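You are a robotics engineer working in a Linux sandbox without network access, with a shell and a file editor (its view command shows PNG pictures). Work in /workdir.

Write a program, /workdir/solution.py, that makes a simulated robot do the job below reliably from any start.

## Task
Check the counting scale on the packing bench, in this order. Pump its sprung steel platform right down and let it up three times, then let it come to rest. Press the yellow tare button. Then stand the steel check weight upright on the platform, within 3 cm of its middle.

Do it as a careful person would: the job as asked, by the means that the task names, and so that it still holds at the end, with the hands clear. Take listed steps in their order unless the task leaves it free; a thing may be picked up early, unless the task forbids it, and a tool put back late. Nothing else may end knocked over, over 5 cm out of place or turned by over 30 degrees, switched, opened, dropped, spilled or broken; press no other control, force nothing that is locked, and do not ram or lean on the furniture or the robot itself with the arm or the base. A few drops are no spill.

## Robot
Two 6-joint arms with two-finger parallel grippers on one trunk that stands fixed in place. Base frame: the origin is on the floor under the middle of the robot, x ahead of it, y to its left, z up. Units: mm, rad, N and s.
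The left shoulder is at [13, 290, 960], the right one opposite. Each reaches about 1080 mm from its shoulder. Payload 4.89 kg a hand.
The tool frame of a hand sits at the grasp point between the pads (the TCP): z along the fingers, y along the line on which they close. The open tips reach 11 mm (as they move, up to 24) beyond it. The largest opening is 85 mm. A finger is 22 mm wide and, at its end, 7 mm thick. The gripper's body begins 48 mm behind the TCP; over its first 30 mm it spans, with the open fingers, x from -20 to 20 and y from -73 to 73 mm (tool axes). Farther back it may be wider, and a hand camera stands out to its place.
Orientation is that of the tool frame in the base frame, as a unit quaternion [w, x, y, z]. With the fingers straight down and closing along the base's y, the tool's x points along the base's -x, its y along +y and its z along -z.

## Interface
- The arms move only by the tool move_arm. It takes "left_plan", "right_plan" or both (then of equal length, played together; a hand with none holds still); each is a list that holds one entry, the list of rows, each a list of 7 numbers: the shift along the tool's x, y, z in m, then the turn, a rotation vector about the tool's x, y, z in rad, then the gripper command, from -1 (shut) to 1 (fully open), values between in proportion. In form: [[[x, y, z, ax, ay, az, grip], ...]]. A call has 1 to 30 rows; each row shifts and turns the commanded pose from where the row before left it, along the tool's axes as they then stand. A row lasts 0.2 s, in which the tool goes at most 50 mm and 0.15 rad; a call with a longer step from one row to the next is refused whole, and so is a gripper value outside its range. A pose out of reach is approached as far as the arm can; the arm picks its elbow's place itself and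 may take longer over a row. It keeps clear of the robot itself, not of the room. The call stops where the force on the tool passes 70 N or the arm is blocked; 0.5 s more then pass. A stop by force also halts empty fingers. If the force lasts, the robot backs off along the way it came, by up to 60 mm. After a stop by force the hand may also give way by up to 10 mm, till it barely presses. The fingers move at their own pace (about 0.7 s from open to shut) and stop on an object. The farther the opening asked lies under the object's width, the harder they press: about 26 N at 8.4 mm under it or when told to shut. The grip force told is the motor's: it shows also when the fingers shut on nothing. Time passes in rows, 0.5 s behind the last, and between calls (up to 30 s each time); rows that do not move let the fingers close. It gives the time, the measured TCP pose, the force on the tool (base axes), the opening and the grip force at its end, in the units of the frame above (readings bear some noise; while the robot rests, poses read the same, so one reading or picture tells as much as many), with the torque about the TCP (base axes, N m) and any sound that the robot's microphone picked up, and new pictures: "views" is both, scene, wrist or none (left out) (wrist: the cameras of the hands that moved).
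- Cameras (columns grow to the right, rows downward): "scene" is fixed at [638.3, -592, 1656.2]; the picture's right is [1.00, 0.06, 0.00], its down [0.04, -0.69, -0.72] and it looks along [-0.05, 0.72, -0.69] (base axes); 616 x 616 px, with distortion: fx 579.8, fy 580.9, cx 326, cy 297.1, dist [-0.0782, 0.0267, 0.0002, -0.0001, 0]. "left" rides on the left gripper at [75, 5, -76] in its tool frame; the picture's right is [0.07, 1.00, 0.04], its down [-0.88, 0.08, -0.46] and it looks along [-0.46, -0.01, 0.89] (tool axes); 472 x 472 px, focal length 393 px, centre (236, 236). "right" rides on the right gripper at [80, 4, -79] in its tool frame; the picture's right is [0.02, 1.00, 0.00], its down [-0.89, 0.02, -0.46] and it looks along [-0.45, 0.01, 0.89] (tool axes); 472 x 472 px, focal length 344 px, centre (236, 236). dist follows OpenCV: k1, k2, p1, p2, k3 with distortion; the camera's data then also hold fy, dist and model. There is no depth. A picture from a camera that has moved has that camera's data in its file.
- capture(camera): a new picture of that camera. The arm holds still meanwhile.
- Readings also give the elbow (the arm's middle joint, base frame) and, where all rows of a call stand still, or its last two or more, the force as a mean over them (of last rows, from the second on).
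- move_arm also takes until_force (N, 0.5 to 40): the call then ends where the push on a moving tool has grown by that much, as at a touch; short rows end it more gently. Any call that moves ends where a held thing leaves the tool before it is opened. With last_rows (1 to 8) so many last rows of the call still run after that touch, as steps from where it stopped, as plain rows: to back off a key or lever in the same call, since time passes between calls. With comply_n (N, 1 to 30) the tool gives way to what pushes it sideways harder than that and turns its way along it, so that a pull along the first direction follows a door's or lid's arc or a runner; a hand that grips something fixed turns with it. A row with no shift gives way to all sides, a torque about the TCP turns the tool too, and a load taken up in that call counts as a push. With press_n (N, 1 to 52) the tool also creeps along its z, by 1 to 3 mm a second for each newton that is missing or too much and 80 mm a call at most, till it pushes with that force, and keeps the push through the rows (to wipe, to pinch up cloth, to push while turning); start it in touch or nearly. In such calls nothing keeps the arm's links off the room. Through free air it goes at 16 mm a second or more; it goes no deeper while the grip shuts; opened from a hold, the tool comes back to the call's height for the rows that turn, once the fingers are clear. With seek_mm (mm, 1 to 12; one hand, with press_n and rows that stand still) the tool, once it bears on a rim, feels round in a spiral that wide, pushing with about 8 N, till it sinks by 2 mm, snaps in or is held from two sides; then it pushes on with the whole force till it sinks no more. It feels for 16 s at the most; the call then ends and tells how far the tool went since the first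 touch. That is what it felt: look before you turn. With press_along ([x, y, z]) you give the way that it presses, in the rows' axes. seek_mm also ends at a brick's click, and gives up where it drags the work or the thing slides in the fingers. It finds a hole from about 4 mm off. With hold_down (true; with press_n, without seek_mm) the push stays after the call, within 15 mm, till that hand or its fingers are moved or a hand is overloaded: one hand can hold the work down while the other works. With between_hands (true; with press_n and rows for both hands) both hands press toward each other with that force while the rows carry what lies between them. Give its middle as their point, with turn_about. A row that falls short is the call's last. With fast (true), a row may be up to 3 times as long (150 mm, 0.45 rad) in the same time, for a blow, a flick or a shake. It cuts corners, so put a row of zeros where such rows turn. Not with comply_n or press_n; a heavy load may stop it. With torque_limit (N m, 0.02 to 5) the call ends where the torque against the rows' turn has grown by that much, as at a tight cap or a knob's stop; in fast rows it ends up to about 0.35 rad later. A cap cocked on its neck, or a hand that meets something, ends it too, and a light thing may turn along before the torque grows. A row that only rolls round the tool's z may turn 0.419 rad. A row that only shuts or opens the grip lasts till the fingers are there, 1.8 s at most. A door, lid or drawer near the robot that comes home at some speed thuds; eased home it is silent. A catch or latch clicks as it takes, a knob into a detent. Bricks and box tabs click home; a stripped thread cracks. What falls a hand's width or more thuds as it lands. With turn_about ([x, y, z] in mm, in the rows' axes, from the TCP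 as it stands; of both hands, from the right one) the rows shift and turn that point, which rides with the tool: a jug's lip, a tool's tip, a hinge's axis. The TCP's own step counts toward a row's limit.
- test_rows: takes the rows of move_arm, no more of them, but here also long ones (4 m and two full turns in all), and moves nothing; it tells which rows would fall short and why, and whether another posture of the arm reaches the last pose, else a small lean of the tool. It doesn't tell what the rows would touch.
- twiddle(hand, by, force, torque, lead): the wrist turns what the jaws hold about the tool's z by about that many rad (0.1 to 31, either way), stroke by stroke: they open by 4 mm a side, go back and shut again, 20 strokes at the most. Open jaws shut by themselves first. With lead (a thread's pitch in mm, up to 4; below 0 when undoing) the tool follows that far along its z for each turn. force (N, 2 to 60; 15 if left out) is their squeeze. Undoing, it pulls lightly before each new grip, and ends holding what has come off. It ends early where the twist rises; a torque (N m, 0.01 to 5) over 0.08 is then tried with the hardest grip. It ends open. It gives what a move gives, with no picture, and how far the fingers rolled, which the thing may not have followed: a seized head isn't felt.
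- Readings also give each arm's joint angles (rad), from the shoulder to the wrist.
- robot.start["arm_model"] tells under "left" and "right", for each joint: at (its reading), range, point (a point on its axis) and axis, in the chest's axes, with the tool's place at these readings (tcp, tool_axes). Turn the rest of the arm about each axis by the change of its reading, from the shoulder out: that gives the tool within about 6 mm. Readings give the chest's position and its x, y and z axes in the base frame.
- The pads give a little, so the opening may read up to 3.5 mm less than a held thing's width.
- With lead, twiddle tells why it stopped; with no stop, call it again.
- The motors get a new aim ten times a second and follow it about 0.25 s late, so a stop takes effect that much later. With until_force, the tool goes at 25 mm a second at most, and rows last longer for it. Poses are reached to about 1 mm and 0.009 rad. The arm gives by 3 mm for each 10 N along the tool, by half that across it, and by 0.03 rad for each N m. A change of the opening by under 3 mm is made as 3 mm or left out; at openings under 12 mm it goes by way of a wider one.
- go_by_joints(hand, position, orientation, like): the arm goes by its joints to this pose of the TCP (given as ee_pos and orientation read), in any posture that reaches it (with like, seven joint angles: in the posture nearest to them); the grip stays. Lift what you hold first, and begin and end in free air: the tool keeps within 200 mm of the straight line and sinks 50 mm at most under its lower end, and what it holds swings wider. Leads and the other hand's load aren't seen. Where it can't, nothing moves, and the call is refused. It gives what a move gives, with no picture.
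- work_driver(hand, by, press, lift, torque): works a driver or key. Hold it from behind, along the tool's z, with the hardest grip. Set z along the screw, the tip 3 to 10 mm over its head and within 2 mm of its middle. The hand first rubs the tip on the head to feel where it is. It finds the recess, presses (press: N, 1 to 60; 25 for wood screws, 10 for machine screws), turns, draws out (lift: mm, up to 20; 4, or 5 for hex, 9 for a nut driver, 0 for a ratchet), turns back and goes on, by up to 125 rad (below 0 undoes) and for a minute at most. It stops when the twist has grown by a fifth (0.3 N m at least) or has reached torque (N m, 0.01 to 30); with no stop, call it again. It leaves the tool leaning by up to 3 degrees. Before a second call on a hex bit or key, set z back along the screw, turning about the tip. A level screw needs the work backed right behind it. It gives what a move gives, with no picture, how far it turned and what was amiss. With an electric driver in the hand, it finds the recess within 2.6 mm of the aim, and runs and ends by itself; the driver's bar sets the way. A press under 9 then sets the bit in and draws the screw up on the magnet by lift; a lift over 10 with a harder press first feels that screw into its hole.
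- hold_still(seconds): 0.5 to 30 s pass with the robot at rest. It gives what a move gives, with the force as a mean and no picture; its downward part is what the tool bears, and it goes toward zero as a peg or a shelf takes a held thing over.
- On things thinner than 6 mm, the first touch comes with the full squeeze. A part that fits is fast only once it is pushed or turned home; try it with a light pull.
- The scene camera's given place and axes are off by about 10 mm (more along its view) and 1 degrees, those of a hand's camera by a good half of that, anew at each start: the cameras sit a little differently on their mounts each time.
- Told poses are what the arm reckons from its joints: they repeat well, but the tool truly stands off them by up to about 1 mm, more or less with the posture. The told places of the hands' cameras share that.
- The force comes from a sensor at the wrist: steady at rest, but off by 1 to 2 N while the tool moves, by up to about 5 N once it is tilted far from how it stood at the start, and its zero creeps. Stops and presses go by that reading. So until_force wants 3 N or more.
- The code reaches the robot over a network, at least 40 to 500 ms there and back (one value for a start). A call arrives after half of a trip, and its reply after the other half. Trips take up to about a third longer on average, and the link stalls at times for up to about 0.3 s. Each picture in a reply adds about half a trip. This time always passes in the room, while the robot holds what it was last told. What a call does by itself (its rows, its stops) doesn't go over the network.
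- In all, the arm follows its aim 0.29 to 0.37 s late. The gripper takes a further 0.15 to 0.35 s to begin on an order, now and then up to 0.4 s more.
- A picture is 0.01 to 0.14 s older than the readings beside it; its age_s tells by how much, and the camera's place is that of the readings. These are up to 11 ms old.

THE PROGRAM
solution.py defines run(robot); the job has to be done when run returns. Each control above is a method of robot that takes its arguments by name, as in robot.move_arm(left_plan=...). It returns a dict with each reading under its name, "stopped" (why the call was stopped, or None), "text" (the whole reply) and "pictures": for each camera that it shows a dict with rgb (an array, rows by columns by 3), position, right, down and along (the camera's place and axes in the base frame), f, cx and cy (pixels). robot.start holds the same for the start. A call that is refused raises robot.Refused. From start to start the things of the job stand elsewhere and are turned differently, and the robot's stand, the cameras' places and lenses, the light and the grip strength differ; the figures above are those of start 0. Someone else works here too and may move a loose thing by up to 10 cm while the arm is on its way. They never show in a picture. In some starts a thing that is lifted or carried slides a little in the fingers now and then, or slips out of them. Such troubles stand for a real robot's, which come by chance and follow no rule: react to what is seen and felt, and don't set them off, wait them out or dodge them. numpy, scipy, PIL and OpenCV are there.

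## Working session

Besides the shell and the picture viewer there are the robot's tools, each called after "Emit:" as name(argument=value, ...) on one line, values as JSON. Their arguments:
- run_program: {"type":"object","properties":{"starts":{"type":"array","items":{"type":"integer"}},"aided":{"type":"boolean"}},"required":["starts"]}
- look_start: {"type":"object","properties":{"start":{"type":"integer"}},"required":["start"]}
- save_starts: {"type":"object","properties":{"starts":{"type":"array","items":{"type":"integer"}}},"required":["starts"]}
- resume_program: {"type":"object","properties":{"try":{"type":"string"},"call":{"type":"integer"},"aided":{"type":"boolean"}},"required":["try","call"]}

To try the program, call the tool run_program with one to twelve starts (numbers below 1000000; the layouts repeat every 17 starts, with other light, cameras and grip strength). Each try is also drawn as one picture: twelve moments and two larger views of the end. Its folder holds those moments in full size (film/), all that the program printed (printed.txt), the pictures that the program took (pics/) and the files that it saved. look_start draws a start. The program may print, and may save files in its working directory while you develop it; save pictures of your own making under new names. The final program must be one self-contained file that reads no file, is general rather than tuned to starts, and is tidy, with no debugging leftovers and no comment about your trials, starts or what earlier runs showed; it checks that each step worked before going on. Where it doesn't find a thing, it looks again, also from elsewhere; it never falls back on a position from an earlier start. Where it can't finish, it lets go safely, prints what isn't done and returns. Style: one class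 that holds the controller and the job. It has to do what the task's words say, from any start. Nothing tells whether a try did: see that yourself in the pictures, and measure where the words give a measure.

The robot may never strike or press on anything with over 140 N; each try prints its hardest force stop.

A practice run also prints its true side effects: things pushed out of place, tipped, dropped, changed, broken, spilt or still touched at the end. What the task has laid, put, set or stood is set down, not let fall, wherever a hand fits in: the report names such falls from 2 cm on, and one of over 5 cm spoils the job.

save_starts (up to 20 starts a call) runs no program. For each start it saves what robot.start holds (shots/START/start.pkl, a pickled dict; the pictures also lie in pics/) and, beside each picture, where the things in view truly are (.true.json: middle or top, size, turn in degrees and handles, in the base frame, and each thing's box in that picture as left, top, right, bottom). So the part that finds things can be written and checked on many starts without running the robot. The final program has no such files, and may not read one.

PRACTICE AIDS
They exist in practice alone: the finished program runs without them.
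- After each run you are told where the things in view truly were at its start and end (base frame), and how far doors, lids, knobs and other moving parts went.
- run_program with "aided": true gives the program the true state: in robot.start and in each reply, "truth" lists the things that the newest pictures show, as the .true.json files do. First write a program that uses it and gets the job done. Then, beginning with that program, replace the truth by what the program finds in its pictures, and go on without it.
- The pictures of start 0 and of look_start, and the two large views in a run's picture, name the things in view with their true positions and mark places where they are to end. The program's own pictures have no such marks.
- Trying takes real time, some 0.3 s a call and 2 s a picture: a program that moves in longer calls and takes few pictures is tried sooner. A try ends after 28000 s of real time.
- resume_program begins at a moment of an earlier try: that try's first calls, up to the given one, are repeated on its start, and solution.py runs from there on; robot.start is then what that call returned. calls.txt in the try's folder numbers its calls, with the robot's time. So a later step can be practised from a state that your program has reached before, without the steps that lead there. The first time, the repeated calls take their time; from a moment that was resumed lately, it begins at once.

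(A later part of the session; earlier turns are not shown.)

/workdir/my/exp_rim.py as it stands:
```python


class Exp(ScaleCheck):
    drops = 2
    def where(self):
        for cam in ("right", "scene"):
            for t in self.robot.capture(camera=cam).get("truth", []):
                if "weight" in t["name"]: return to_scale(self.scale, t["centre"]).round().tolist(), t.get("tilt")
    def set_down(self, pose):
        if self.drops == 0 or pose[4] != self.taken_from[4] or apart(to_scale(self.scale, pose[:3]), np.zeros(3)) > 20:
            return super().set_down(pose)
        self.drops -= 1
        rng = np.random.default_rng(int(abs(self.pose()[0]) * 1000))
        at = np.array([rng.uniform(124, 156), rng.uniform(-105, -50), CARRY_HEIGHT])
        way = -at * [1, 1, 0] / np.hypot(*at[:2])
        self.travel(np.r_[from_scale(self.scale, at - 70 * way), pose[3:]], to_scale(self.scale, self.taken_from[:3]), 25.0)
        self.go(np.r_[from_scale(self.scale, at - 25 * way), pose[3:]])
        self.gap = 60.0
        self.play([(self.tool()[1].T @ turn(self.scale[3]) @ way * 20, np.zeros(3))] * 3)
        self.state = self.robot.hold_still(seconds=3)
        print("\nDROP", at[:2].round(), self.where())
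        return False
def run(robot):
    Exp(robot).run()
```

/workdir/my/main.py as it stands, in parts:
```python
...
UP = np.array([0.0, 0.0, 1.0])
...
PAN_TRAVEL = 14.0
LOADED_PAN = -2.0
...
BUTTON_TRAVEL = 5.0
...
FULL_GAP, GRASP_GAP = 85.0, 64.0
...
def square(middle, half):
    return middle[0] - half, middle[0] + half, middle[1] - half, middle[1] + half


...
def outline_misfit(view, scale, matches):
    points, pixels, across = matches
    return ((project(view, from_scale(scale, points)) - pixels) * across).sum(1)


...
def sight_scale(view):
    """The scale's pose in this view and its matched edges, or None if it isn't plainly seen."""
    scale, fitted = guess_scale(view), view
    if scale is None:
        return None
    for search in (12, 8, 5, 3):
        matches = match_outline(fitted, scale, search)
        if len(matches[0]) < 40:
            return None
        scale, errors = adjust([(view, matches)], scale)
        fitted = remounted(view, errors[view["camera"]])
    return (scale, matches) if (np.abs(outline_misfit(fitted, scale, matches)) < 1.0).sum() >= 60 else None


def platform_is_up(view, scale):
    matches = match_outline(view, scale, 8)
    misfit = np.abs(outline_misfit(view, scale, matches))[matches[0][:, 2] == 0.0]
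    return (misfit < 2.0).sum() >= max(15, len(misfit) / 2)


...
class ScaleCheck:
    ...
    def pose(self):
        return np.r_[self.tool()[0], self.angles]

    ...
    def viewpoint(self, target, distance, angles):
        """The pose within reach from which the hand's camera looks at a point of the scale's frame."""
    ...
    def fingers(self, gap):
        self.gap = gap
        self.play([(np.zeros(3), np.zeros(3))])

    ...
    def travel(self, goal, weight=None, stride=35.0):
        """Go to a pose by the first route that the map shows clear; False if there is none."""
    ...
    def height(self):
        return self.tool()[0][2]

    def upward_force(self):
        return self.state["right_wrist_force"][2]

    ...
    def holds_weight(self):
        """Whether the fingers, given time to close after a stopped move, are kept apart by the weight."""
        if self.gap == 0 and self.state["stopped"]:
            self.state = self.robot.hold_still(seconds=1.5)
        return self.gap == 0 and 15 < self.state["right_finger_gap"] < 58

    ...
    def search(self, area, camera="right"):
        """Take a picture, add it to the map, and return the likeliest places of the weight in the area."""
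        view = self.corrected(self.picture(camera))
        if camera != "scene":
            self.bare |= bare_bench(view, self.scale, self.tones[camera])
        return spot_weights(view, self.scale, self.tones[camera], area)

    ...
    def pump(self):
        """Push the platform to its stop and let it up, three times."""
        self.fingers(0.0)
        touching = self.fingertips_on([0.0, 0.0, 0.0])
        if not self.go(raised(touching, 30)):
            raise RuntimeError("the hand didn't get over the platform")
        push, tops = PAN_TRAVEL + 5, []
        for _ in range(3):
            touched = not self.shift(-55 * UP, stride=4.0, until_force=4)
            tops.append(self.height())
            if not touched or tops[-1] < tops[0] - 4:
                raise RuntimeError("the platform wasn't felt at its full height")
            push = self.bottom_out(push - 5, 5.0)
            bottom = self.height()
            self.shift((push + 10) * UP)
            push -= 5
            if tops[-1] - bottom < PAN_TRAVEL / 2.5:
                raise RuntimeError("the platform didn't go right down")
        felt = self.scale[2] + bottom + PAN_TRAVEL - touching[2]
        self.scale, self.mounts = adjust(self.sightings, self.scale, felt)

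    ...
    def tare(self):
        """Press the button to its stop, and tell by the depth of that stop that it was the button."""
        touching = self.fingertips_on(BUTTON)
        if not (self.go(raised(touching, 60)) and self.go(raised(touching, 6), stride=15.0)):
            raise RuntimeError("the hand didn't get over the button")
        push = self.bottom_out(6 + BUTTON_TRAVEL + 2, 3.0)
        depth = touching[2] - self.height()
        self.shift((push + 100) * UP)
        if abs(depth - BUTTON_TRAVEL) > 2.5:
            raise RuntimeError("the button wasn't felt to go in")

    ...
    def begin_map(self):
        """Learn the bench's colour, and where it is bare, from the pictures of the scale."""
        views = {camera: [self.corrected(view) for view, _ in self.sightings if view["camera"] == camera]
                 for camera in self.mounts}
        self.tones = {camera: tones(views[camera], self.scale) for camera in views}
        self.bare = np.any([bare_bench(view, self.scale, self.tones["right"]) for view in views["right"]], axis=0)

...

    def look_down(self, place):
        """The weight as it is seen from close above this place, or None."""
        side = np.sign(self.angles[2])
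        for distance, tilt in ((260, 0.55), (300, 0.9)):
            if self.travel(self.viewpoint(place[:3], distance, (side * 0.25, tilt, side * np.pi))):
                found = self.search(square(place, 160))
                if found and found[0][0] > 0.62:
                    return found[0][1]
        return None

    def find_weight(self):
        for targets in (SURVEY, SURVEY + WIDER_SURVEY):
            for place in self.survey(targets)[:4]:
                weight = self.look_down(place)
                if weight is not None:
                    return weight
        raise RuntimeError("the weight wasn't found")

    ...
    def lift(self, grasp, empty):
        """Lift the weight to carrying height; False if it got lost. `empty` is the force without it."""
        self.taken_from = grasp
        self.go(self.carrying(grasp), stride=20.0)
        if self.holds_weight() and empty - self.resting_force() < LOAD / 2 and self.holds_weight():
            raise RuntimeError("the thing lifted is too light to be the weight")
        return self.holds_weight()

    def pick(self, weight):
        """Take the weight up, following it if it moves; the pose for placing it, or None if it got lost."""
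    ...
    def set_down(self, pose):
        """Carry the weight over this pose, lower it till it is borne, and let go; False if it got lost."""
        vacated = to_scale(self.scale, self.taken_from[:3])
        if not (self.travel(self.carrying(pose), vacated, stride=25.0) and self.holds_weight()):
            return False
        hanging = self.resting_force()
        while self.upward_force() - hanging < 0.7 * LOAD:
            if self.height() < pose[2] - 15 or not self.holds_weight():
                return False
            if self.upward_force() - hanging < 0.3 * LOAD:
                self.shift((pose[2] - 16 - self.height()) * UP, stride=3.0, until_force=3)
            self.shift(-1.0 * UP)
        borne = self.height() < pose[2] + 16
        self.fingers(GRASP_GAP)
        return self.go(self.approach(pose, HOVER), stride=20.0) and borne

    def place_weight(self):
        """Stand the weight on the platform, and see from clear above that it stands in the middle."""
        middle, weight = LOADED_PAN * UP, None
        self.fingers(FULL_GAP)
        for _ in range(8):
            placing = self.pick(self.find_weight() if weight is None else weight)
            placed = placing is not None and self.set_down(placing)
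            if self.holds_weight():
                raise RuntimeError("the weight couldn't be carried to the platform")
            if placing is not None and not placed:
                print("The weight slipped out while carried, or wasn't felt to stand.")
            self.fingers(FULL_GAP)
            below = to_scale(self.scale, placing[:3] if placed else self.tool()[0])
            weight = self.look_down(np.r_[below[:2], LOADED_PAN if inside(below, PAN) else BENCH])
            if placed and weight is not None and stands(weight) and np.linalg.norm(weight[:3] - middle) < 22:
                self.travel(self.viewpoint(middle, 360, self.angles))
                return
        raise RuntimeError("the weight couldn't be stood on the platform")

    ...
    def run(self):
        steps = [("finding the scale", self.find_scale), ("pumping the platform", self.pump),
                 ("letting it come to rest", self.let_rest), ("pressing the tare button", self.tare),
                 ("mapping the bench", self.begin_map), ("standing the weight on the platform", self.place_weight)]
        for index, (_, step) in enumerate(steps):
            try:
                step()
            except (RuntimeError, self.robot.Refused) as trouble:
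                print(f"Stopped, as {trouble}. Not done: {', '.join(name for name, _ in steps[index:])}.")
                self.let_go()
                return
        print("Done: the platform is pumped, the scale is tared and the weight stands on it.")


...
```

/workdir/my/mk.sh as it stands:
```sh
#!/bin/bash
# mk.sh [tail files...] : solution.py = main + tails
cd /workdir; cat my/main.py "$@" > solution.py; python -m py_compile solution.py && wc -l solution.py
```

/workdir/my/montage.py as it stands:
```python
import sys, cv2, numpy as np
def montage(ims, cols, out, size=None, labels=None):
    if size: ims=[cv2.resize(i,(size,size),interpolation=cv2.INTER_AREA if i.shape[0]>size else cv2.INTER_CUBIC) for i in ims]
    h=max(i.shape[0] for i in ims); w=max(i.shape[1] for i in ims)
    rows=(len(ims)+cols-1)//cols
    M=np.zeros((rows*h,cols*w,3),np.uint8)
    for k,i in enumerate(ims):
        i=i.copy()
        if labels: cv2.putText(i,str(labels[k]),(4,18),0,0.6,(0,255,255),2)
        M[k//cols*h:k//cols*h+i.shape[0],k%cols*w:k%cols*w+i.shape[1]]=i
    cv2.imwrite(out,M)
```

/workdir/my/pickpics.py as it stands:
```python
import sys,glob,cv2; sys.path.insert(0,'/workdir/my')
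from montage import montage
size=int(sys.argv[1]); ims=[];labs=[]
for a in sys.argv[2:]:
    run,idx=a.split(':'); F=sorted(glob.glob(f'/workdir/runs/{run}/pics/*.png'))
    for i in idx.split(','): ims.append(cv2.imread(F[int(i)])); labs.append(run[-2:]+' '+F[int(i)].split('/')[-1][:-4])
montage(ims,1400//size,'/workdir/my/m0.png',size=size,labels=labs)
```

```bash
cd /workdir && python - <<'E'
s=open('my/main.py').read()
s=s.replace('''        middle, weight = LOADED_PAN * UP, None
        self.fingers(FULL_GAP)
''','''        middle, weight = LOADED_PAN * UP, None
        self.begin_map()
        self.fingers(FULL_GAP)
''')
s=s.replace('''                 ("mapping the bench", self.begin_map), ("standing the weight on the platform", self.place_weight)]''','''                 ("standing the weight on the platform", self.place_weight)]''')
open('my/main.py','w').write(s)
t=s.replace('''            if tops[-1] - bottom < PAN_TRAVEL / 2.5:''','''            print(f"P{tops[-1]-tops[0]:.1f}/{tops[-1]-bottom:.1f}", end=" ")
            if tops[-1] - bottom < PAN_TRAVEL / 2.5:''').replace('''        if abs(depth - BUTTON_TRAVEL) > 2.5:''','''        print(f"T{depth:.1f}", end=" ")
        if abs(depth - BUTTON_TRAVEL) > 2.5:''').replace('''    return (misfit < 2.0).sum() >= max(15, len(misfit) / 2)''','''    print(f"R{(misfit < 2.0).sum()}/{len(misfit)}", end=" ")
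    return (misfit < 2.0).sum() >= max(15, len(misfit) / 2)''').replace('''    return (scale, matches) if (np.abs(outline''','''    print(f"S{(np.abs(outline_misfit(fitted, scale, matches)) < 1.0).sum()}", end=" ")
    return (scale, matches) if (np.abs(outline''').replace('''        return self.holds_weight()

    def pick''','''        print(f"L{empty - self.upward_force():.1f}", end=" ")
        return self.holds_weight()

    def pick''').replace('''        borne = self.height() < pose[2] + 16
''','''        borne = self.height() < pose[2] + 16
        print(f"B{self.height() - pose[2]:.1f}", end=" ")
''')
open('solution.py','w').write(t+open('my/dbg_tail.py').read())
E
python -m pyflakes my/main.py; awk 'length>120{print FILENAME": "FNR}' my/main.py; python -m py_compile solution.py
```

```text
python3.13: No module named pyflakes
```

Emit:
run_program(starts=[72,73,74,75,76,77,78,79,80,81,82,83])

```text
start 72: the program ran to its end; ended at 144 s after 71 calls; force stops 0; side effects: none; picture: runs/021_start72/film.png
truly, at the start (base frame, mm): counting scale platform middle [688.0, 202.0, 947.0], slid to 0.0 (shut -2.0, open 14.0); counting scale tare button middle [630.0, 10.0, 933.0], slid to -0.0 (shut 0.0, open 5.0); five hundred gram check weight middle [752.0, -202.0, 897.0], turned 122.0 degrees; counting scale pan top [688.0, 202.0, 951.0], turned -43.0 degrees; finished sensor middle [661.0, -95.0, 908.0], turned -70.0 degrees
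truly, at the end (base frame, mm): counting scale platform middle [688.0, 202.0, 945.0], slid to 2.0 (shut -2.0, open 14.0); counting scale tare button middle [630.0, 10.0, 933.0], slid to -0.0 (shut 0.0, open 5.0); five hundred gram check weight middle [689.0, 201.0, 975.0], turned 149.0 degrees; counting scale pan top [688.0, 202.0, 949.0], turned -43.0 degrees; finished sensor middle [661.0, -95.0, 908.0], turned -70.0 degrees; finished sensor middle [763.0, -44.0, 908.0], turned -11.0 degrees; finished sensor middle [880.0, 106.0, 908.0], turned -69.0 degrees
truly, parts that move: counting scale platform slides from -2 (shut) to 14 (open) mm: 0 at the start, 0 to 14 on the way, 2 at the end; counting scale tare button slides from 0 (shut) to 5 (open) mm: -0 at the start, -0 to 5 on the way, -0 at the end; pens drawer slides from 0 (shut) to 408 (open) mm: 0 at the start, 0 to 0 on the way, 0 at the end; blisters drawer slides from 0 (shut) to 408 (open) mm: 0 at the start, 0 to 0 on the way, 0 at the end; blister sealer ram slides from 0 (shut) to 55 (open) mm: 0 at the start, 0 to 0 on the way, 0 at the end
S118 S126 S128 P0.0/13.5 P-0.4/13.2 P-0.3/13.2 DBG scale [689.06 201.2  951.15   5.53] 3
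; R71/72 R71/72 T5.1 survey [[320, -249], [239, 41], [187, -158]]; 0.89@324,-249; 0.91@324,-249; 0.89@324,-250; L5.1 pick [0.3  0.75 3.14] 41.6; B-0.9 0.78@1,2; Done: the platform is pumped, the scale is tared and the weight stands on it.

start 73: the program ran to its end; ended at 148 s after 72 calls; force stops 0; side effects: none; picture: runs/021_start73/film.png
truly, at the start (base frame, mm): counting scale platform middle [729.0, 278.0, 953.0], slid to 0.0 (shut -2.0, open 14.0); counting scale tare button middle [671.0, 85.0, 939.0], slid to -0.0 (shut 0.0, open 5.0); five hundred gram check weight middle [984.0, -343.0, 903.0], turned -103.0 degrees; counting scale pan top [729.0, 278.0, 957.0], turned -44.0 degrees
truly, at the end (base frame, mm): counting scale platform middle [729.0, 278.0, 951.0], slid to 2.0 (shut -2.0, open 14.0); counting scale tare button middle [671.0, 85.0, 939.0], slid to -0.0 (shut 0.0, open 5.0); five hundred gram check weight middle [729.0, 278.0, 981.0], turned -59.0 degrees; counting scale pan top [729.0, 278.0, 955.0], turned -44.0 degrees; finished sensor middle [892.0, -20.0, 914.0], turned -72.0 degrees; pens drawer middle [700.0, 145.0, 749.0], slid to 0.0 (shut 0.0, open 408.0)
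truly, parts that move: counting scale platform slides from -2 (shut) to 14 (open) mm: 0 at the start, 0 to 14 on the way, 2 at the end; counting scale tare button slides from 0 (shut) to 5 (open) mm: -0 at the start, -0 to 5 on the way, -0 at the end; pens drawer slides from 0 (shut) to 408 (open) mm: 0 at the start, 0 to 0 on the way, 0 at the end; blisters drawer slides from 0 (shut) to 408 (open) mm: 0 at the start, 0 to 0 on the way, 0 at the end; blister sealer ram slides from 0 (shut) to 55 (open) mm: 0 at the start, 0 to 0 on the way, 0 at the end; blister sealer lever turns from 0 (shut) to 80 (open) degrees: -0 at the start, -0 to -0 on the way, -0 at the end; blister sealer heat switch turns from 0 (shut) to 90 (open) degrees: 0 at the start, 0 to 0 on the way, 0 at the end
S104 S128 S128 P0.0/13.2 P0.3/13.6 P0.2/13.4 DBG scale [729.14 277.53 956.8    5.52] 3
; R72/72 R72/72 T4.8 survey [[612, -272], [357, -136], [307, -277]]; 0.88@613,-273; 0.88@613,-273; 0.90@613,-274; L5.6 pick [0.2  0.85 3.14] 41.5; B-1.8 0.78@-0,1; Done: the platform is pumped, the scale is tared and the weight stands on it.

start 74: the program ran to its end; ended at 138 s after 71 calls; force stops 0; side effects: none; picture: runs/021_start74/film.png
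truly, at the start (base frame, mm): counting scale platform middle [750.0, 245.0, 957.0], slid to 0.0 (shut -2.0, open 14.0); counting scale tare button middle [692.0, 53.0, 943.0], slid to -0.0 (shut 0.0, open 5.0); five hundred gram check weight middle [937.0, -305.0, 907.0], turned 78.0 degrees; counting scale pan top [750.0, 245.0, 961.0], turned -43.0 degrees
truly, at the end (base frame, mm): counting scale platform middle [750.0, 245.0, 955.0], slid to 2.0 (shut -2.0, open 14.0); counting scale tare button middle [692.0, 53.0, 943.0], slid to -0.0 (shut 0.0, open 5.0); five hundred gram check weight middle [749.0, 245.0, 985.0], turned 125.0 degrees; counting scale pan top [750.0, 245.0, 959.0], turned -43.0 degrees; finished sensor middle [804.0, -31.0, 918.0], turned -53.0 degrees
truly, parts that move: counting scale platform slides from -2 (shut) to 14 (open) mm: 0 at the start, 0 to 14 on the way, 2 at the end; counting scale tare button slides from 0 (shut) to 5 (open) mm: -0 at the start, -0 to 5 on the way, -0 at the end; pens drawer slides from 0 (shut) to 408 (open) mm: 0 at the start, 0 to 0 on the way, 0 at the end; blisters drawer slides from 0 (shut) to 408 (open) mm: 0 at the start, 0 to 0 on the way, 0 at the end; blister sealer ram slides from 0 (shut) to 55 (open) mm: 0 at the start, 0 to 0 on the way, 0 at the end; blister sealer lever turns from 0 (shut) to 80 (open) degrees: -0 at the start, -0 to -0 on the way, -0 at the end
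S121 S128 S128 P0.0/13.4 P-0.1/13.7 P-0.3/13.2 DBG scale [749.23 245.53 960.93   5.53] 3
; R72/72 R72/72 T4.8 survey [[514, -271], [278, -38], [196, -163]]; 0.84@514,-272; 0.77@512,-273; 0.85@513,-273; L5.7 pick [0.2  0.55 3.14] 41.6; B2.2 0.79@-0,0; Done: the platform is pumped, the scale is tared and the weight stands on it.

start 75: the program ran to its end; ended at 151 s after 71 calls; force stops 0; side effects: none; picture: runs/021_start75/film.png
truly, at the start (base frame, mm): counting scale platform middle [690.0, 225.0, 964.0], slid to 0.0 (shut -2.0, open 14.0); counting scale tare button middle [637.0, 31.0, 950.0], slid to -0.0 (shut 0.0, open 5.0); five hundred gram check weight middle [905.0, -380.0, 915.0], turned -123.0 degrees; counting scale pan top [690.0, 225.0, 968.0], turned -42.0 degrees
truly, at the end (base frame, mm): counting scale platform middle [690.0, 225.0, 962.0], slid to 2.0 (shut -2.0, open 14.0); counting scale tare button middle [637.0, 31.0, 950.0], slid to -0.0 (shut 0.0, open 5.0); five hundred gram check weight middle [688.0, 224.0, 993.0], turned -77.0 degrees; counting scale pan top [690.0, 225.0, 966.0], turned -42.0 degrees; finished sensor middle [864.0, -68.0, 925.0], turned -93.0 degrees
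truly, parts that move: counting scale platform slides from -2 (shut) to 14 (open) mm: 0 at the start, 0 to 14 on the way, 2 at the end; counting scale tare button slides from 0 (shut) to 5 (open) mm: -0 at the start, -0 to 5 on the way, -0 at the end; pens drawer slides from 0 (shut) to 408 (open) mm: 0 at the start, 0 to 0 on the way, 0 at the end; blisters drawer slides from 0 (shut) to 408 (open) mm: 0 at the start, 0 to 0 on the way, 0 at the end; blister sealer ram slides from 0 (shut) to 55 (open) mm: 0 at the start, 0 to 0 on the way, 0 at the end; blister sealer lever turns from 0 (shut) to 80 (open) degrees: -0 at the start, -0 to -0 on the way, -0 at the end
S124 S128 S128 P0.0/13.7 P-0.4/13.0 P0.0/13.8 DBG scale [688.63 224.4  967.97   5.55] 3
; R72/72 R72/72 T4.7 survey [[565, -305], [380, -122], [340, -280]]; 0.85@566,-303; 0.87@565,-304; 0.88@565,-303; L5.5 pick [0.2  0.85 3.14] 41.5; B-1.2 0.80@-1,-0; Done: the platform is pumped, the scale is tared and the weight stands on it.

start 76: the program ran to its end; ended at 269 s after 116 calls; force stops 0; side effects: none; picture: runs/021_start76/film.png
truly, at the start (base frame, mm): counting scale platform middle [780.0, 187.0, 951.0], slid to 0.0 (shut -2.0, open 14.0); counting scale tare button middle [706.0, 0.0, 937.0], slid to -0.0 (shut 0.0, open 5.0); five hundred gram check weight middle [978.0, -339.0, 901.0], turned 167.0 degrees; counting scale pan top [780.0, 187.0, 955.0], turned -48.0 degrees
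truly, at the end (base frame, mm): counting scale platform middle [780.0, 187.0, 949.0], slid to 2.0 (shut -2.0, open 14.0); counting scale tare button middle [706.0, 0.0, 937.0], slid to -0.0 (shut 0.0, open 5.0); five hundred gram check weight middle [793.0, 184.0, 979.0], turned 170.0 degrees; counting scale pan top [780.0, 187.0, 953.0], turned -48.0 degrees; finished sensor middle [838.0, -71.0, 912.0], turned -1.0 degrees
truly, parts that move: counting scale platform slides from -2 (shut) to 14 (open) mm: 0 at the start, 0 to 14 on the way, 2 at the end; counting scale tare button slides from 0 (shut) to 5 (open) mm: -0 at the start, -0 to 5 on the way, -0 at the end; pens drawer slides from 0 (shut) to 408 (open) mm: 0 at the start, 0 to 0 on the way, 0 at the end; blisters drawer slides from 0 (shut) to 408 (open) mm: 0 at the start, 0 to 0 on the way, 0 at the end; blister sealer ram slides from 0 (shut) to 55 (open) mm: 0 at the start, 0 to 0 on the way, 0 at the end; blister sealer lever turns from 0 (shut) to 80 (open) degrees: -0 at the start, -0 to -0 on the way, -0 at the end
S104 S128 S128 P0.0/13.1 P0.4/13.6 P0.3/13.3 DBG scale [780.51 187.79 953.95   5.44] 3
; R72/72 R72/72 T4.8 survey [[520, -201], [250, 109], [335, -20]]; 0.86@524,-202; 0.77@525,-199; 0.85@524,-200; L5.4 pick [0.7  0.55 3.14] 41.1; 
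STOP 131.3 stopped in row 5 (right hand): the held thing left the tool; the comma; travel False; The weight slipped out while carried, or wasn't felt to stand.
0.82@474,-203; 0.77@474,-200; 0.86@473,-201; L4.9 pick [0.7  0.55 3.14] 40.8; 
STOP 164.3 stopped in row 14 (right hand): the held thing left the tool; the comm; travel False; The weight slipped out while carried, or wasn't felt to stand.
0.89@268,-254; 0.75@268,-251; 0.75@268,-252; 
STOP 190.4 stopped in row 9 (right hand): the held thing left the tool; the comma; L0.0 The weight slipped out while lifted.
0.56@330,-225 L26; 0.69@333,-220 L26; L5.1 pick [-0.9  -0.55 -3.44] 42.2; B2.1 0.79@11,8; Done: the platform is pumped, the scale is tared and the weight stands on it.

start 77: the program ran to its end; ended at 193 s after 73 calls; force stops 0; side effects: none; picture: runs/021_start77/film.png
truly, at the start (base frame, mm): counting scale platform middle [722.0, -301.0, 960.0], slid to 0.0 (shut -2.0, open 14.0); counting scale tare button middle [553.0, -410.0, 946.0], slid to -0.0 (shut 0.0, open 5.0); five hundred gram check weight middle [907.0, -693.0, 911.0], turned 49.0 degrees; counting scale pan top [722.0, -301.0, 964.0], turned -84.0 degrees
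truly, at the end (base frame, mm): counting scale platform middle [722.0, -301.0, 958.0], slid to 2.0 (shut -2.0, open 14.0); counting scale tare button middle [553.0, -410.0, 946.0], slid to -0.0 (shut 0.0, open 5.0); five hundred gram check weight middle [721.0, -300.0, 989.0], turned 112.0 degrees; counting scale pan top [722.0, -301.0, 962.0], turned -84.0 degrees; finished sensor middle [779.0, -519.0, 921.0], turned -83.0 degrees; finished sensor middle [595.0, -585.0, 921.0], turned -71.0 degrees
truly, parts that move: counting scale platform slides from -2 (shut) to 14 (open) mm: 0 at the start, 0 to 14 on the way, 2 at the end; counting scale tare button slides from 0 (shut) to 5 (open) mm: -0 at the start, -0 to 5 on the way, -0 at the end; pens drawer slides from 0 (shut) to 408 (open) mm: 0 at the start, 0 to 0 on the way, 0 at the end; blisters drawer slides from 0 (shut) to 408 (open) mm: 0 at the start, 0 to 0 on the way, 0 at the end; blister sealer ram slides from 0 (shut) to 55 (open) mm: 0 at the start, 0 to 0 on the way, 0 at the end; blister sealer heat switch turns from 0 (shut) to 90 (open) degrees: 0 at the start, 0 to 0 on the way, 0 at the end
S104 S125 S128 P0.0/12.8 P0.5/13.1 P0.6/13.5 DBG scale [ 722.04 -301.19  964.59    4.82] 3
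; R70/71 R70/71 T5.1 survey [[408, 138], [229, -164], [302, -152]]; 0.85@410,139; 0.84@411,138; 0.87@411,139; L5.8 pick [-1.5   0.45 -3.14] 41.1; B-1.3 0.76@-0,0; Done: the platform is pumped, the scale is tared and the weight stands on it.

start 78: the program ran to its end; ended at 168 s after 72 calls; force stops 0; side effects: none; picture: runs/021_start78/film.png
truly, at the start (base frame, mm): counting scale platform middle [750.0, 234.0, 960.0], slid to 0.0 (shut -2.0, open 14.0); counting scale tare button middle [689.0, 42.0, 947.0], slid to -0.0 (shut 0.0, open 5.0); five hundred gram check weight middle [672.0, -13.0, 911.0], turned -117.0 degrees; counting scale pan top [750.0, 234.0, 964.0], turned -44.0 degrees
truly, at the end (base frame, mm): counting scale platform middle [750.0, 234.0, 959.0], slid to 2.0 (shut -2.0, open 14.0); counting scale tare button middle [689.0, 42.0, 947.0], slid to -0.0 (shut 0.0, open 5.0); five hundred gram check weight middle [751.0, 243.0, 989.0], turned -108.0 degrees; counting scale pan top [750.0, 234.0, 963.0], turned -44.0 degrees; finished sensor middle [804.0, 2.0, 921.0], turned -10.0 degrees; finished sensor middle [948.0, 162.0, 921.0], turned 12.0 degrees
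truly, parts that move: counting scale platform slides from -2 (shut) to 14 (open) mm: 0 at the start, 0 to 14 on the way, 2 at the end; counting scale tare button slides from 0 (shut) to 5 (open) mm: -0 at the start, -0 to 5 on the way, -0 at the end; pens drawer slides from 0 (shut) to 408 (open) mm: 0 at the start, 0 to 0 on the way, 0 at the end; blisters drawer slides from 0 (shut) to 408 (open) mm: 0 at the start, 0 to 0 on the way, 0 at the end; blister sealer ram slides from 0 (shut) to 55 (open) mm: 0 at the start, 0 to 0 on the way, 0 at the end; blister sealer heat switch turns from 0 (shut) to 90 (open) degrees: 0 at the start, 0 to 0 on the way, 0 at the end; labels drawer slides from 0 (shut) to 408 (open) mm: 0 at the start, 0 to 0 on the way, 0 at the end
S103 S123 S123 P0.0/13.6 P-0.1/13.6 P-0.1/13.7 DBG scale [749.16 234.44 964.11   5.52] 3
; R72/72 R72/72 T4.5 survey [[116, -234], [228, -112], [172, 46]]; 0.86@115,-233; 0.89@115,-233; 0.93@115,-233; L5.3 pick [0.7  1.05 3.14] 42.0; B1.9 0.77@-5,6; Done: the platform is pumped, the scale is tared and the weight stands on it.

start 79: the program ran to its end; ended at 149 s after 72 calls; force stops 0; side effects: none; picture: runs/021_start79/film.png
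truly, at the start (base frame, mm): counting scale platform middle [724.0, 193.0, 964.0], slid to 0.0 (shut -2.0, open 14.0); counting scale tare button middle [660.0, 2.0, 950.0], slid to -0.0 (shut 0.0, open 5.0); five hundred gram check weight middle [794.0, -239.0, 915.0], turned -49.0 degrees; counting scale pan top [724.0, 193.0, 968.0], turned -45.0 degrees
truly, at the end (base frame, mm): counting scale platform middle [724.0, 193.0, 962.0], slid to 2.0 (shut -2.0, open 14.0); counting scale tare button middle [660.0, 2.0, 950.0], slid to -0.0 (shut 0.0, open 5.0); five hundred gram check weight middle [724.0, 193.0, 993.0], turned -15.0 degrees; counting scale pan top [724.0, 193.0, 966.0], turned -45.0 degrees; finished sensor middle [721.0, -85.0, 925.0], turned -21.0 degrees; finished sensor middle [836.0, -35.0, 925.0], turned -69.0 degrees; finished sensor middle [904.0, 111.0, 925.0], turned -42.0 degrees
truly, parts that move: counting scale platform slides from -2 (shut) to 14 (open) mm: 0 at the start, 0 to 14 on the way, 2 at the end; counting scale tare button slides from 0 (shut) to 5 (open) mm: -0 at the start, -0 to 5 on the way, -0 at the end; pens drawer slides from 0 (shut) to 408 (open) mm: 0 at the start, 0 to 0 on the way, 0 at the end; blisters drawer slides from 0 (shut) to 408 (open) mm: 0 at the start, 0 to 0 on the way, 0 at the end; blister sealer ram slides from 0 (shut) to 55 (open) mm: 0 at the start, 0 to 0 on the way, 0 at the end
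S104 S118 S122 P0.0/13.3 P0.1/13.3 P-0.1/13.1 DBG scale [723.82 192.84 968.59   5.49] 3
; R71/71 R71/71 T5.1 survey [[353, -256], [160, -218], [240, -193]]; 0.87@356,-255; 0.78@355,-255; 0.82@355,-254; L5.1 pick [0.4  0.65 3.14] 40.8; B1.7 0.73@0,2; Done: the platform is pumped, the scale is tared and the weight stands on it.

start 80: the program ran to its end; ended at 150 s after 80 calls; force stops 0; side effects: none; picture: runs/021_start80/film.png
truly, at the start (base frame, mm): counting scale platform middle [781.0, 109.0, 948.0], slid to 0.0 (shut -2.0, open 14.0); counting scale tare button middle [696.0, -73.0, 934.0], slid to -0.0 (shut 0.0, open 5.0); five hundred gram check weight middle [853.0, -413.0, 899.0], turned 161.0 degrees; counting scale pan top [781.0, 109.0, 952.0], turned -51.0 degrees
truly, at the end (base frame, mm): counting scale platform middle [781.0, 109.0, 946.0], slid to 2.0 (shut -2.0, open 14.0); counting scale tare button middle [696.0, -73.0, 934.0], slid to -0.0 (shut 0.0, open 5.0); five hundred gram check weight middle [782.0, 111.0, 977.0], turned -159.0 degrees; counting scale pan top [781.0, 109.0, 950.0], turned -51.0 degrees; finished sensor middle [776.0, -275.0, 909.0], turned -8.0 degrees
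truly, parts that move: counting scale platform slides from -2 (shut) to 14 (open) mm: 0 at the start, 0 to 14 on the way, 2 at the end; counting scale tare button slides from 0 (shut) to 5 (open) mm: -0 at the start, -0 to 5 on the way, -0 at the end; pens drawer slides from 0 (shut) to 408 (open) mm: 0 at the start, 0 to 0 on the way, 0 at the end; blisters drawer slides from 0 (shut) to 408 (open) mm: 0 at the start, 0 to 0 on the way, 0 at the end; blister sealer ram slides from 0 (shut) to 55 (open) mm: 0 at the start, 0 to 0 on the way, 0 at the end
S104 S127 S128 P0.0/13.2 P0.2/13.3 P0.1/13.2 DBG scale [780.33 109.7  952.69   5.39] 3
; R72/72 R72/72 T5.3 survey [[452, -271], [489, -107], [332, -216]]; 0.86@452,-271; 0.72@451,-271; 0.67@501,-210; The weight had moved or wasn't reached.
0.75@503,-209; 0.83@504,-208; 0.91@504,-208; L5.3 pick [0.8  0.45 3.14] 42.0; B-1.9 0.74@-1,2; Done: the platform is pumped, the scale is tared and the weight stands on it.

start 81: the program ran to its end; ended at 149 s after 71 calls; force stops 0; side effects: none; picture: runs/021_start81/film.png
truly, at the start (base frame, mm): counting scale platform middle [752.0, 188.0, 960.0], slid to 0.0 (shut -2.0, open 14.0); counting scale tare button middle [674.0, 2.0, 946.0], slid to -0.0 (shut 0.0, open 5.0); five hundred gram check weight middle [926.0, -400.0, 910.0], turned 160.0 degrees; counting scale pan top [752.0, 188.0, 964.0], turned -49.0 degrees
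truly, at the end (base frame, mm): counting scale platform middle [752.0, 188.0, 958.0], slid to 2.0 (shut -2.0, open 14.0); counting scale tare button middle [674.0, 2.0, 946.0], slid to -0.0 (shut 0.0, open 5.0); five hundred gram check weight middle [751.0, 188.0, 988.0], turned -157.0 degrees; counting scale pan top [752.0, 188.0, 962.0], turned -49.0 degrees; pens drawer middle [710.0, 59.0, 756.0], slid to 0.0 (shut 0.0, open 408.0)
truly, parts that move: counting scale platform slides from -2 (shut) to 14 (open) mm: 0 at the start, 0 to 14 on the way, 2 at the end; counting scale tare button slides from 0 (shut) to 5 (open) mm: -0 at the start, -0 to 5 on the way, -0 at the end; pens drawer slides from 0 (shut) to 408 (open) mm: 0 at the start, 0 to 0 on the way, 0 at the end; blisters drawer slides from 0 (shut) to 408 (open) mm: 0 at the start, 0 to 0 on the way, 0 at the end; blister sealer ram slides from 0 (shut) to 55 (open) mm: 0 at the start, 0 to 0 on the way, 0 at the end; blister sealer lever turns from 0 (shut) to 80 (open) degrees: -0 at the start, -0 to -0 on the way, -0 at the end; blister sealer heat switch turns from 0 (shut) to 90 (open) degrees: 0 at the start, 0 to 0 on the way, 0 at the end
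S126 S127 S126 P0.0/13.6 P-0.2/13.4 P0.0/13.5 DBG scale [751.36 188.3  963.64   5.43] 3
; R72/72 R72/72 T4.8 survey [[559, -253], [364, 69], [254, -176]]; 0.87@560,-253; 0.83@559,-254; 0.73@559,-254; L5.5 pick [0.4  0.65 3.14] 42.0; B-1.4 0.77@-0,1; Done: the platform is pumped, the scale is tared and the weight stands on it.

start 82: the program ran to its end; ended at 151 s after 72 calls; force stops 0; side effects: none; picture: runs/021_start82/film.png
truly, at the start (base frame, mm): counting scale platform middle [661.0, 273.0, 958.0], slid to 0.0 (shut -2.0, open 14.0); counting scale tare button middle [620.0, 76.0, 944.0], slid to -0.0 (shut 0.0, open 5.0); five hundred gram check weight middle [1018.0, -313.0, 908.0], turned 123.0 degrees; counting scale pan top [661.0, 273.0, 962.0], turned -38.0 degrees
truly, at the end (base frame, mm): counting scale platform middle [661.0, 273.0, 956.0], slid to 2.0 (shut -2.0, open 14.0); counting scale tare button middle [620.0, 76.0, 944.0], slid to -0.0 (shut 0.0, open 5.0); five hundred gram check weight middle [660.0, 273.0, 986.0], turned 168.0 degrees; counting scale pan top [661.0, 273.0, 960.0], turned -38.0 degrees
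truly, parts that move: counting scale platform slides from -2 (shut) to 14 (open) mm: 0 at the start, 0 to 14 on the way, 2 at the end; counting scale tare button slides from 0 (shut) to 5 (open) mm: -0 at the start, -0 to 5 on the way, -0 at the end; pens drawer slides from 0 (shut) to 408 (open) mm: 0 at the start, 0 to 0 on the way, 0 at the end; blisters drawer slides from 0 (shut) to 408 (open) mm: 0 at the start, 0 to 0 on the way, 0 at the end; blister sealer ram slides from 0 (shut) to 55 (open) mm: 0 at the start, 0 to 0 on the way, 0 at the end; blister sealer lever turns from 0 (shut) to 80 (open) degrees: -0 at the start, -0 to -0 on the way, -0 at the end; blister sealer heat switch turns from 0 (shut) to 90 (open) degrees: 0 at the start, 0 to 0 on the way, 0 at the end
S120 S128 S128 P0.0/13.3 P0.2/13.5 P-0.1/13.3 DBG scale [660.61 274.2  962.01   5.62] 3
; R72/72 R72/72 T4.9 survey [[642, -244], [384, -80], [427, -259]]; 0.90@644,-241; 0.76@644,-241; 0.87@643,-242; L5.5 pick [0.2  0.45 3.14] 42.0; B-2.7 0.81@-0,-0; Done: the platform is pumped, the scale is tared and the weight stands on it.

start 83: the program ran to its end; ended at 171 s after 85 calls; force stops 0; side effects: none; picture: runs/021_start83/film.png
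truly, at the start (base frame, mm): counting scale platform middle [734.0, 68.0, 963.0], slid to 0.0 (shut -2.0, open 14.0); counting scale tare button middle [649.0, -114.0, 950.0], slid to -0.0 (shut 0.0, open 5.0); five hundred gram check weight middle [924.0, -500.0, 914.0], turned 127.0 degrees; counting scale pan top [734.0, 68.0, 967.0], turned -52.0 degrees
truly, at the end (base frame, mm): counting scale platform middle [734.0, 68.0, 962.0], slid to 2.0 (shut -2.0, open 14.0); counting scale tare button middle [649.0, -114.0, 950.0], slid to -0.0 (shut 0.0, open 5.0); five hundred gram check weight middle [732.0, 67.0, 992.0], turned 157.0 degrees; counting scale pan top [734.0, 68.0, 966.0], turned -52.0 degrees; finished sensor middle [736.0, -228.0, 924.0], turned -89.0 degrees
truly, parts that move: counting scale platform slides from -2 (shut) to 14 (open) mm: 0 at the start, 0 to 14 on the way, 2 at the end; counting scale tare button slides from 0 (shut) to 5 (open) mm: -0 at the start, -0 to 5 on the way, -0 at the end; pens drawer slides from 0 (shut) to 408 (open) mm: 0 at the start, 0 to 0 on the way, 0 at the end; blisters drawer slides from 0 (shut) to 408 (open) mm: 0 at the start, 0 to 0 on the way, 0 at the end; blister sealer ram slides from 0 (shut) to 55 (open) mm: 0 at the start, 0 to 0 on the way, 0 at the end; blister sealer lever turns from 0 (shut) to 80 (open) degrees: -0 at the start, -0 to -0 on the way, -0 at the end; blister sealer heat switch turns from 0 (shut) to 90 (open) degrees: 0 at the start, 0 to 0 on the way, 0 at the end
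S127 S128 S128 P0.0/13.2 P0.0/13.5 P0.2/13.5 DBG scale [733.64  68.74 967.51   5.38] 3
; R72/72 R72/72 T4.9 survey [[563, -206], [269, -7], [254, -207]]; 0.82@564,-205; 0.87@563,-205; 0.87@563,-204; 
STOP 115.3 stopped in row 6 (right hand): the held thing left the tool; the comma; L-0.2 The weight slipped out while lifted.
0.87@563,-204; 0.85@562,-204; 0.86@562,-204; L5.1 pick [0.9  0.65 3.14] 41.6; B-0.9 0.76@0,-1; Done: the platform is pumped, the scale is tared and the weight stands on it.
```

```bash
cd /workdir && python my/pickpics.py 460 021_start76:-7,-6,-5,-3,-2,-1
```

```text
(no output)
```

View /workdir/my/m0.png

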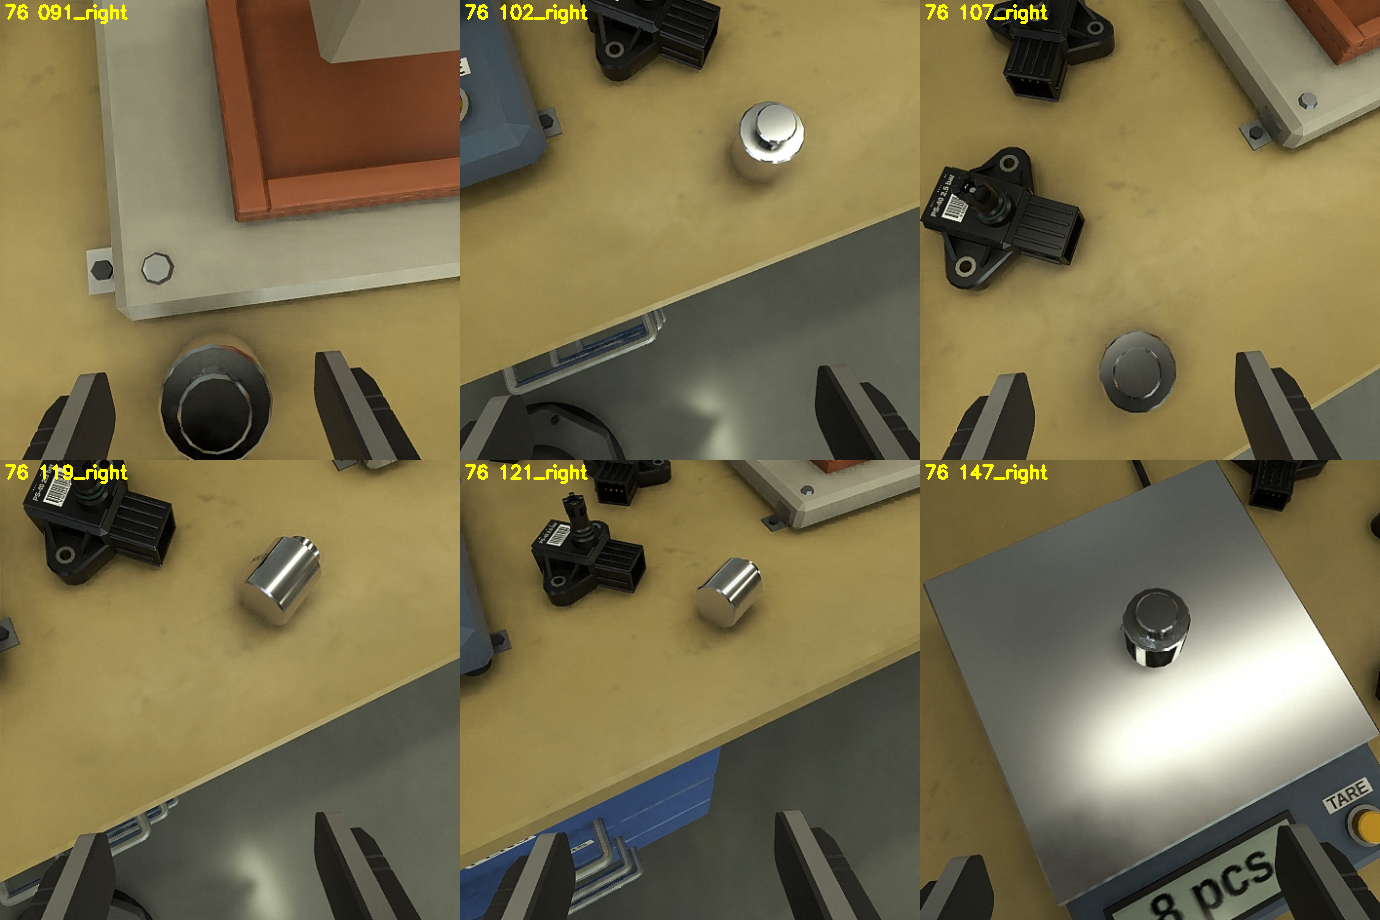

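```bash
cd /workdir && python - <<'E'
s=open('my/main.py').read()
old=s[s.index("    def look_down(self, place):"):s.index("    def find_weight(self):")]
print(old)
new='''    def look_down(self, place):
        """The weight as it is seen from close above this place, or None; a doubtful match is looked at again."""
        side = np.sign(self.angles[2])
        for distance, tilt in ((260, 0.55), (300, 0.9), (260, 0.45)):
            if self.travel(self.viewpoint(place[:3], distance, (side * 0.25, tilt, side * np.pi))):
                for score, weight in self.search(square(place, 160))[:1]:
                    if score > 0.62:
                        return weight
                    if score > 0.5:
                        place = weight
        return None

'''
open('my/main.py','w').write(s.replace(old,new))
E
python - <<'E'
import ast,re
src=open('/workdir/my/main.py').read()
tree=ast.parse(src)
names=[n.name for n in ast.walk(tree) if isinstance(n,(ast.FunctionDef,ast.ClassDef))]
for n in tree.body:
    if isinstance(n,ast.Assign):
        for t in n.targets: names+= [x.id for x in ast.walk(t) if isinstance(x,ast.Name)]
    if isinstance(n,(ast.Import,ast.ImportFrom)): names+=[a.asname or a.name for a in n.names]
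print('unused:',[n for n in names if len(re.findall(r'\b'+n+r'\b',src))<2])
for f in ast.walk(tree):
    if isinstance(f,ast.FunctionDef):
        st={x.id for x in ast.walk(f) if isinstance(x,ast.Name) and isinstance(x.ctx,ast.Store)}|{a.arg for a in f.args.args}
        ld={x.id for x in ast.walk(f) if isinstance(x,ast.Name) and isinstance(x.ctx,ast.Load)}
        if st-ld-{'_','self'}: print(f.name, st-ld-{'_'})
print(max(map(len,src.splitlines())))
E
grep -n "print(\|open(\|pickle\|DBG\|truth" my/main.py; my/mk.sh my/dbg_tail.py my/exp_rim.py
```

```text
    def look_down(self, place):
        """The weight as it is seen from close above this place, or None."""
        side = np.sign(self.angles[2])
        for distance, tilt in ((260, 0.55), (300, 0.9)):
            if self.travel(self.viewpoint(place[:3], distance, (side * 0.25, tilt, side * np.pi))):
                found = self.search(square(place, 160))
                if found and found[0][0] > 0.62:
                    return found[0][1]
        return None


unused: ['__init__']
120
916:            print("The weight slipped out while lifted." if gripped else "The weight had moved or wasn't reached.")
951:                print("The weight slipped out while carried, or wasn't felt to stand.")
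977:                print(f"Stopped, as {trouble}. Not done: {', '.join(name for name, _ in steps[index:])}.")
980:        print("Done: the platform is pumped, the scale is tared and the weight stands on it.")
1036 solution.py
```

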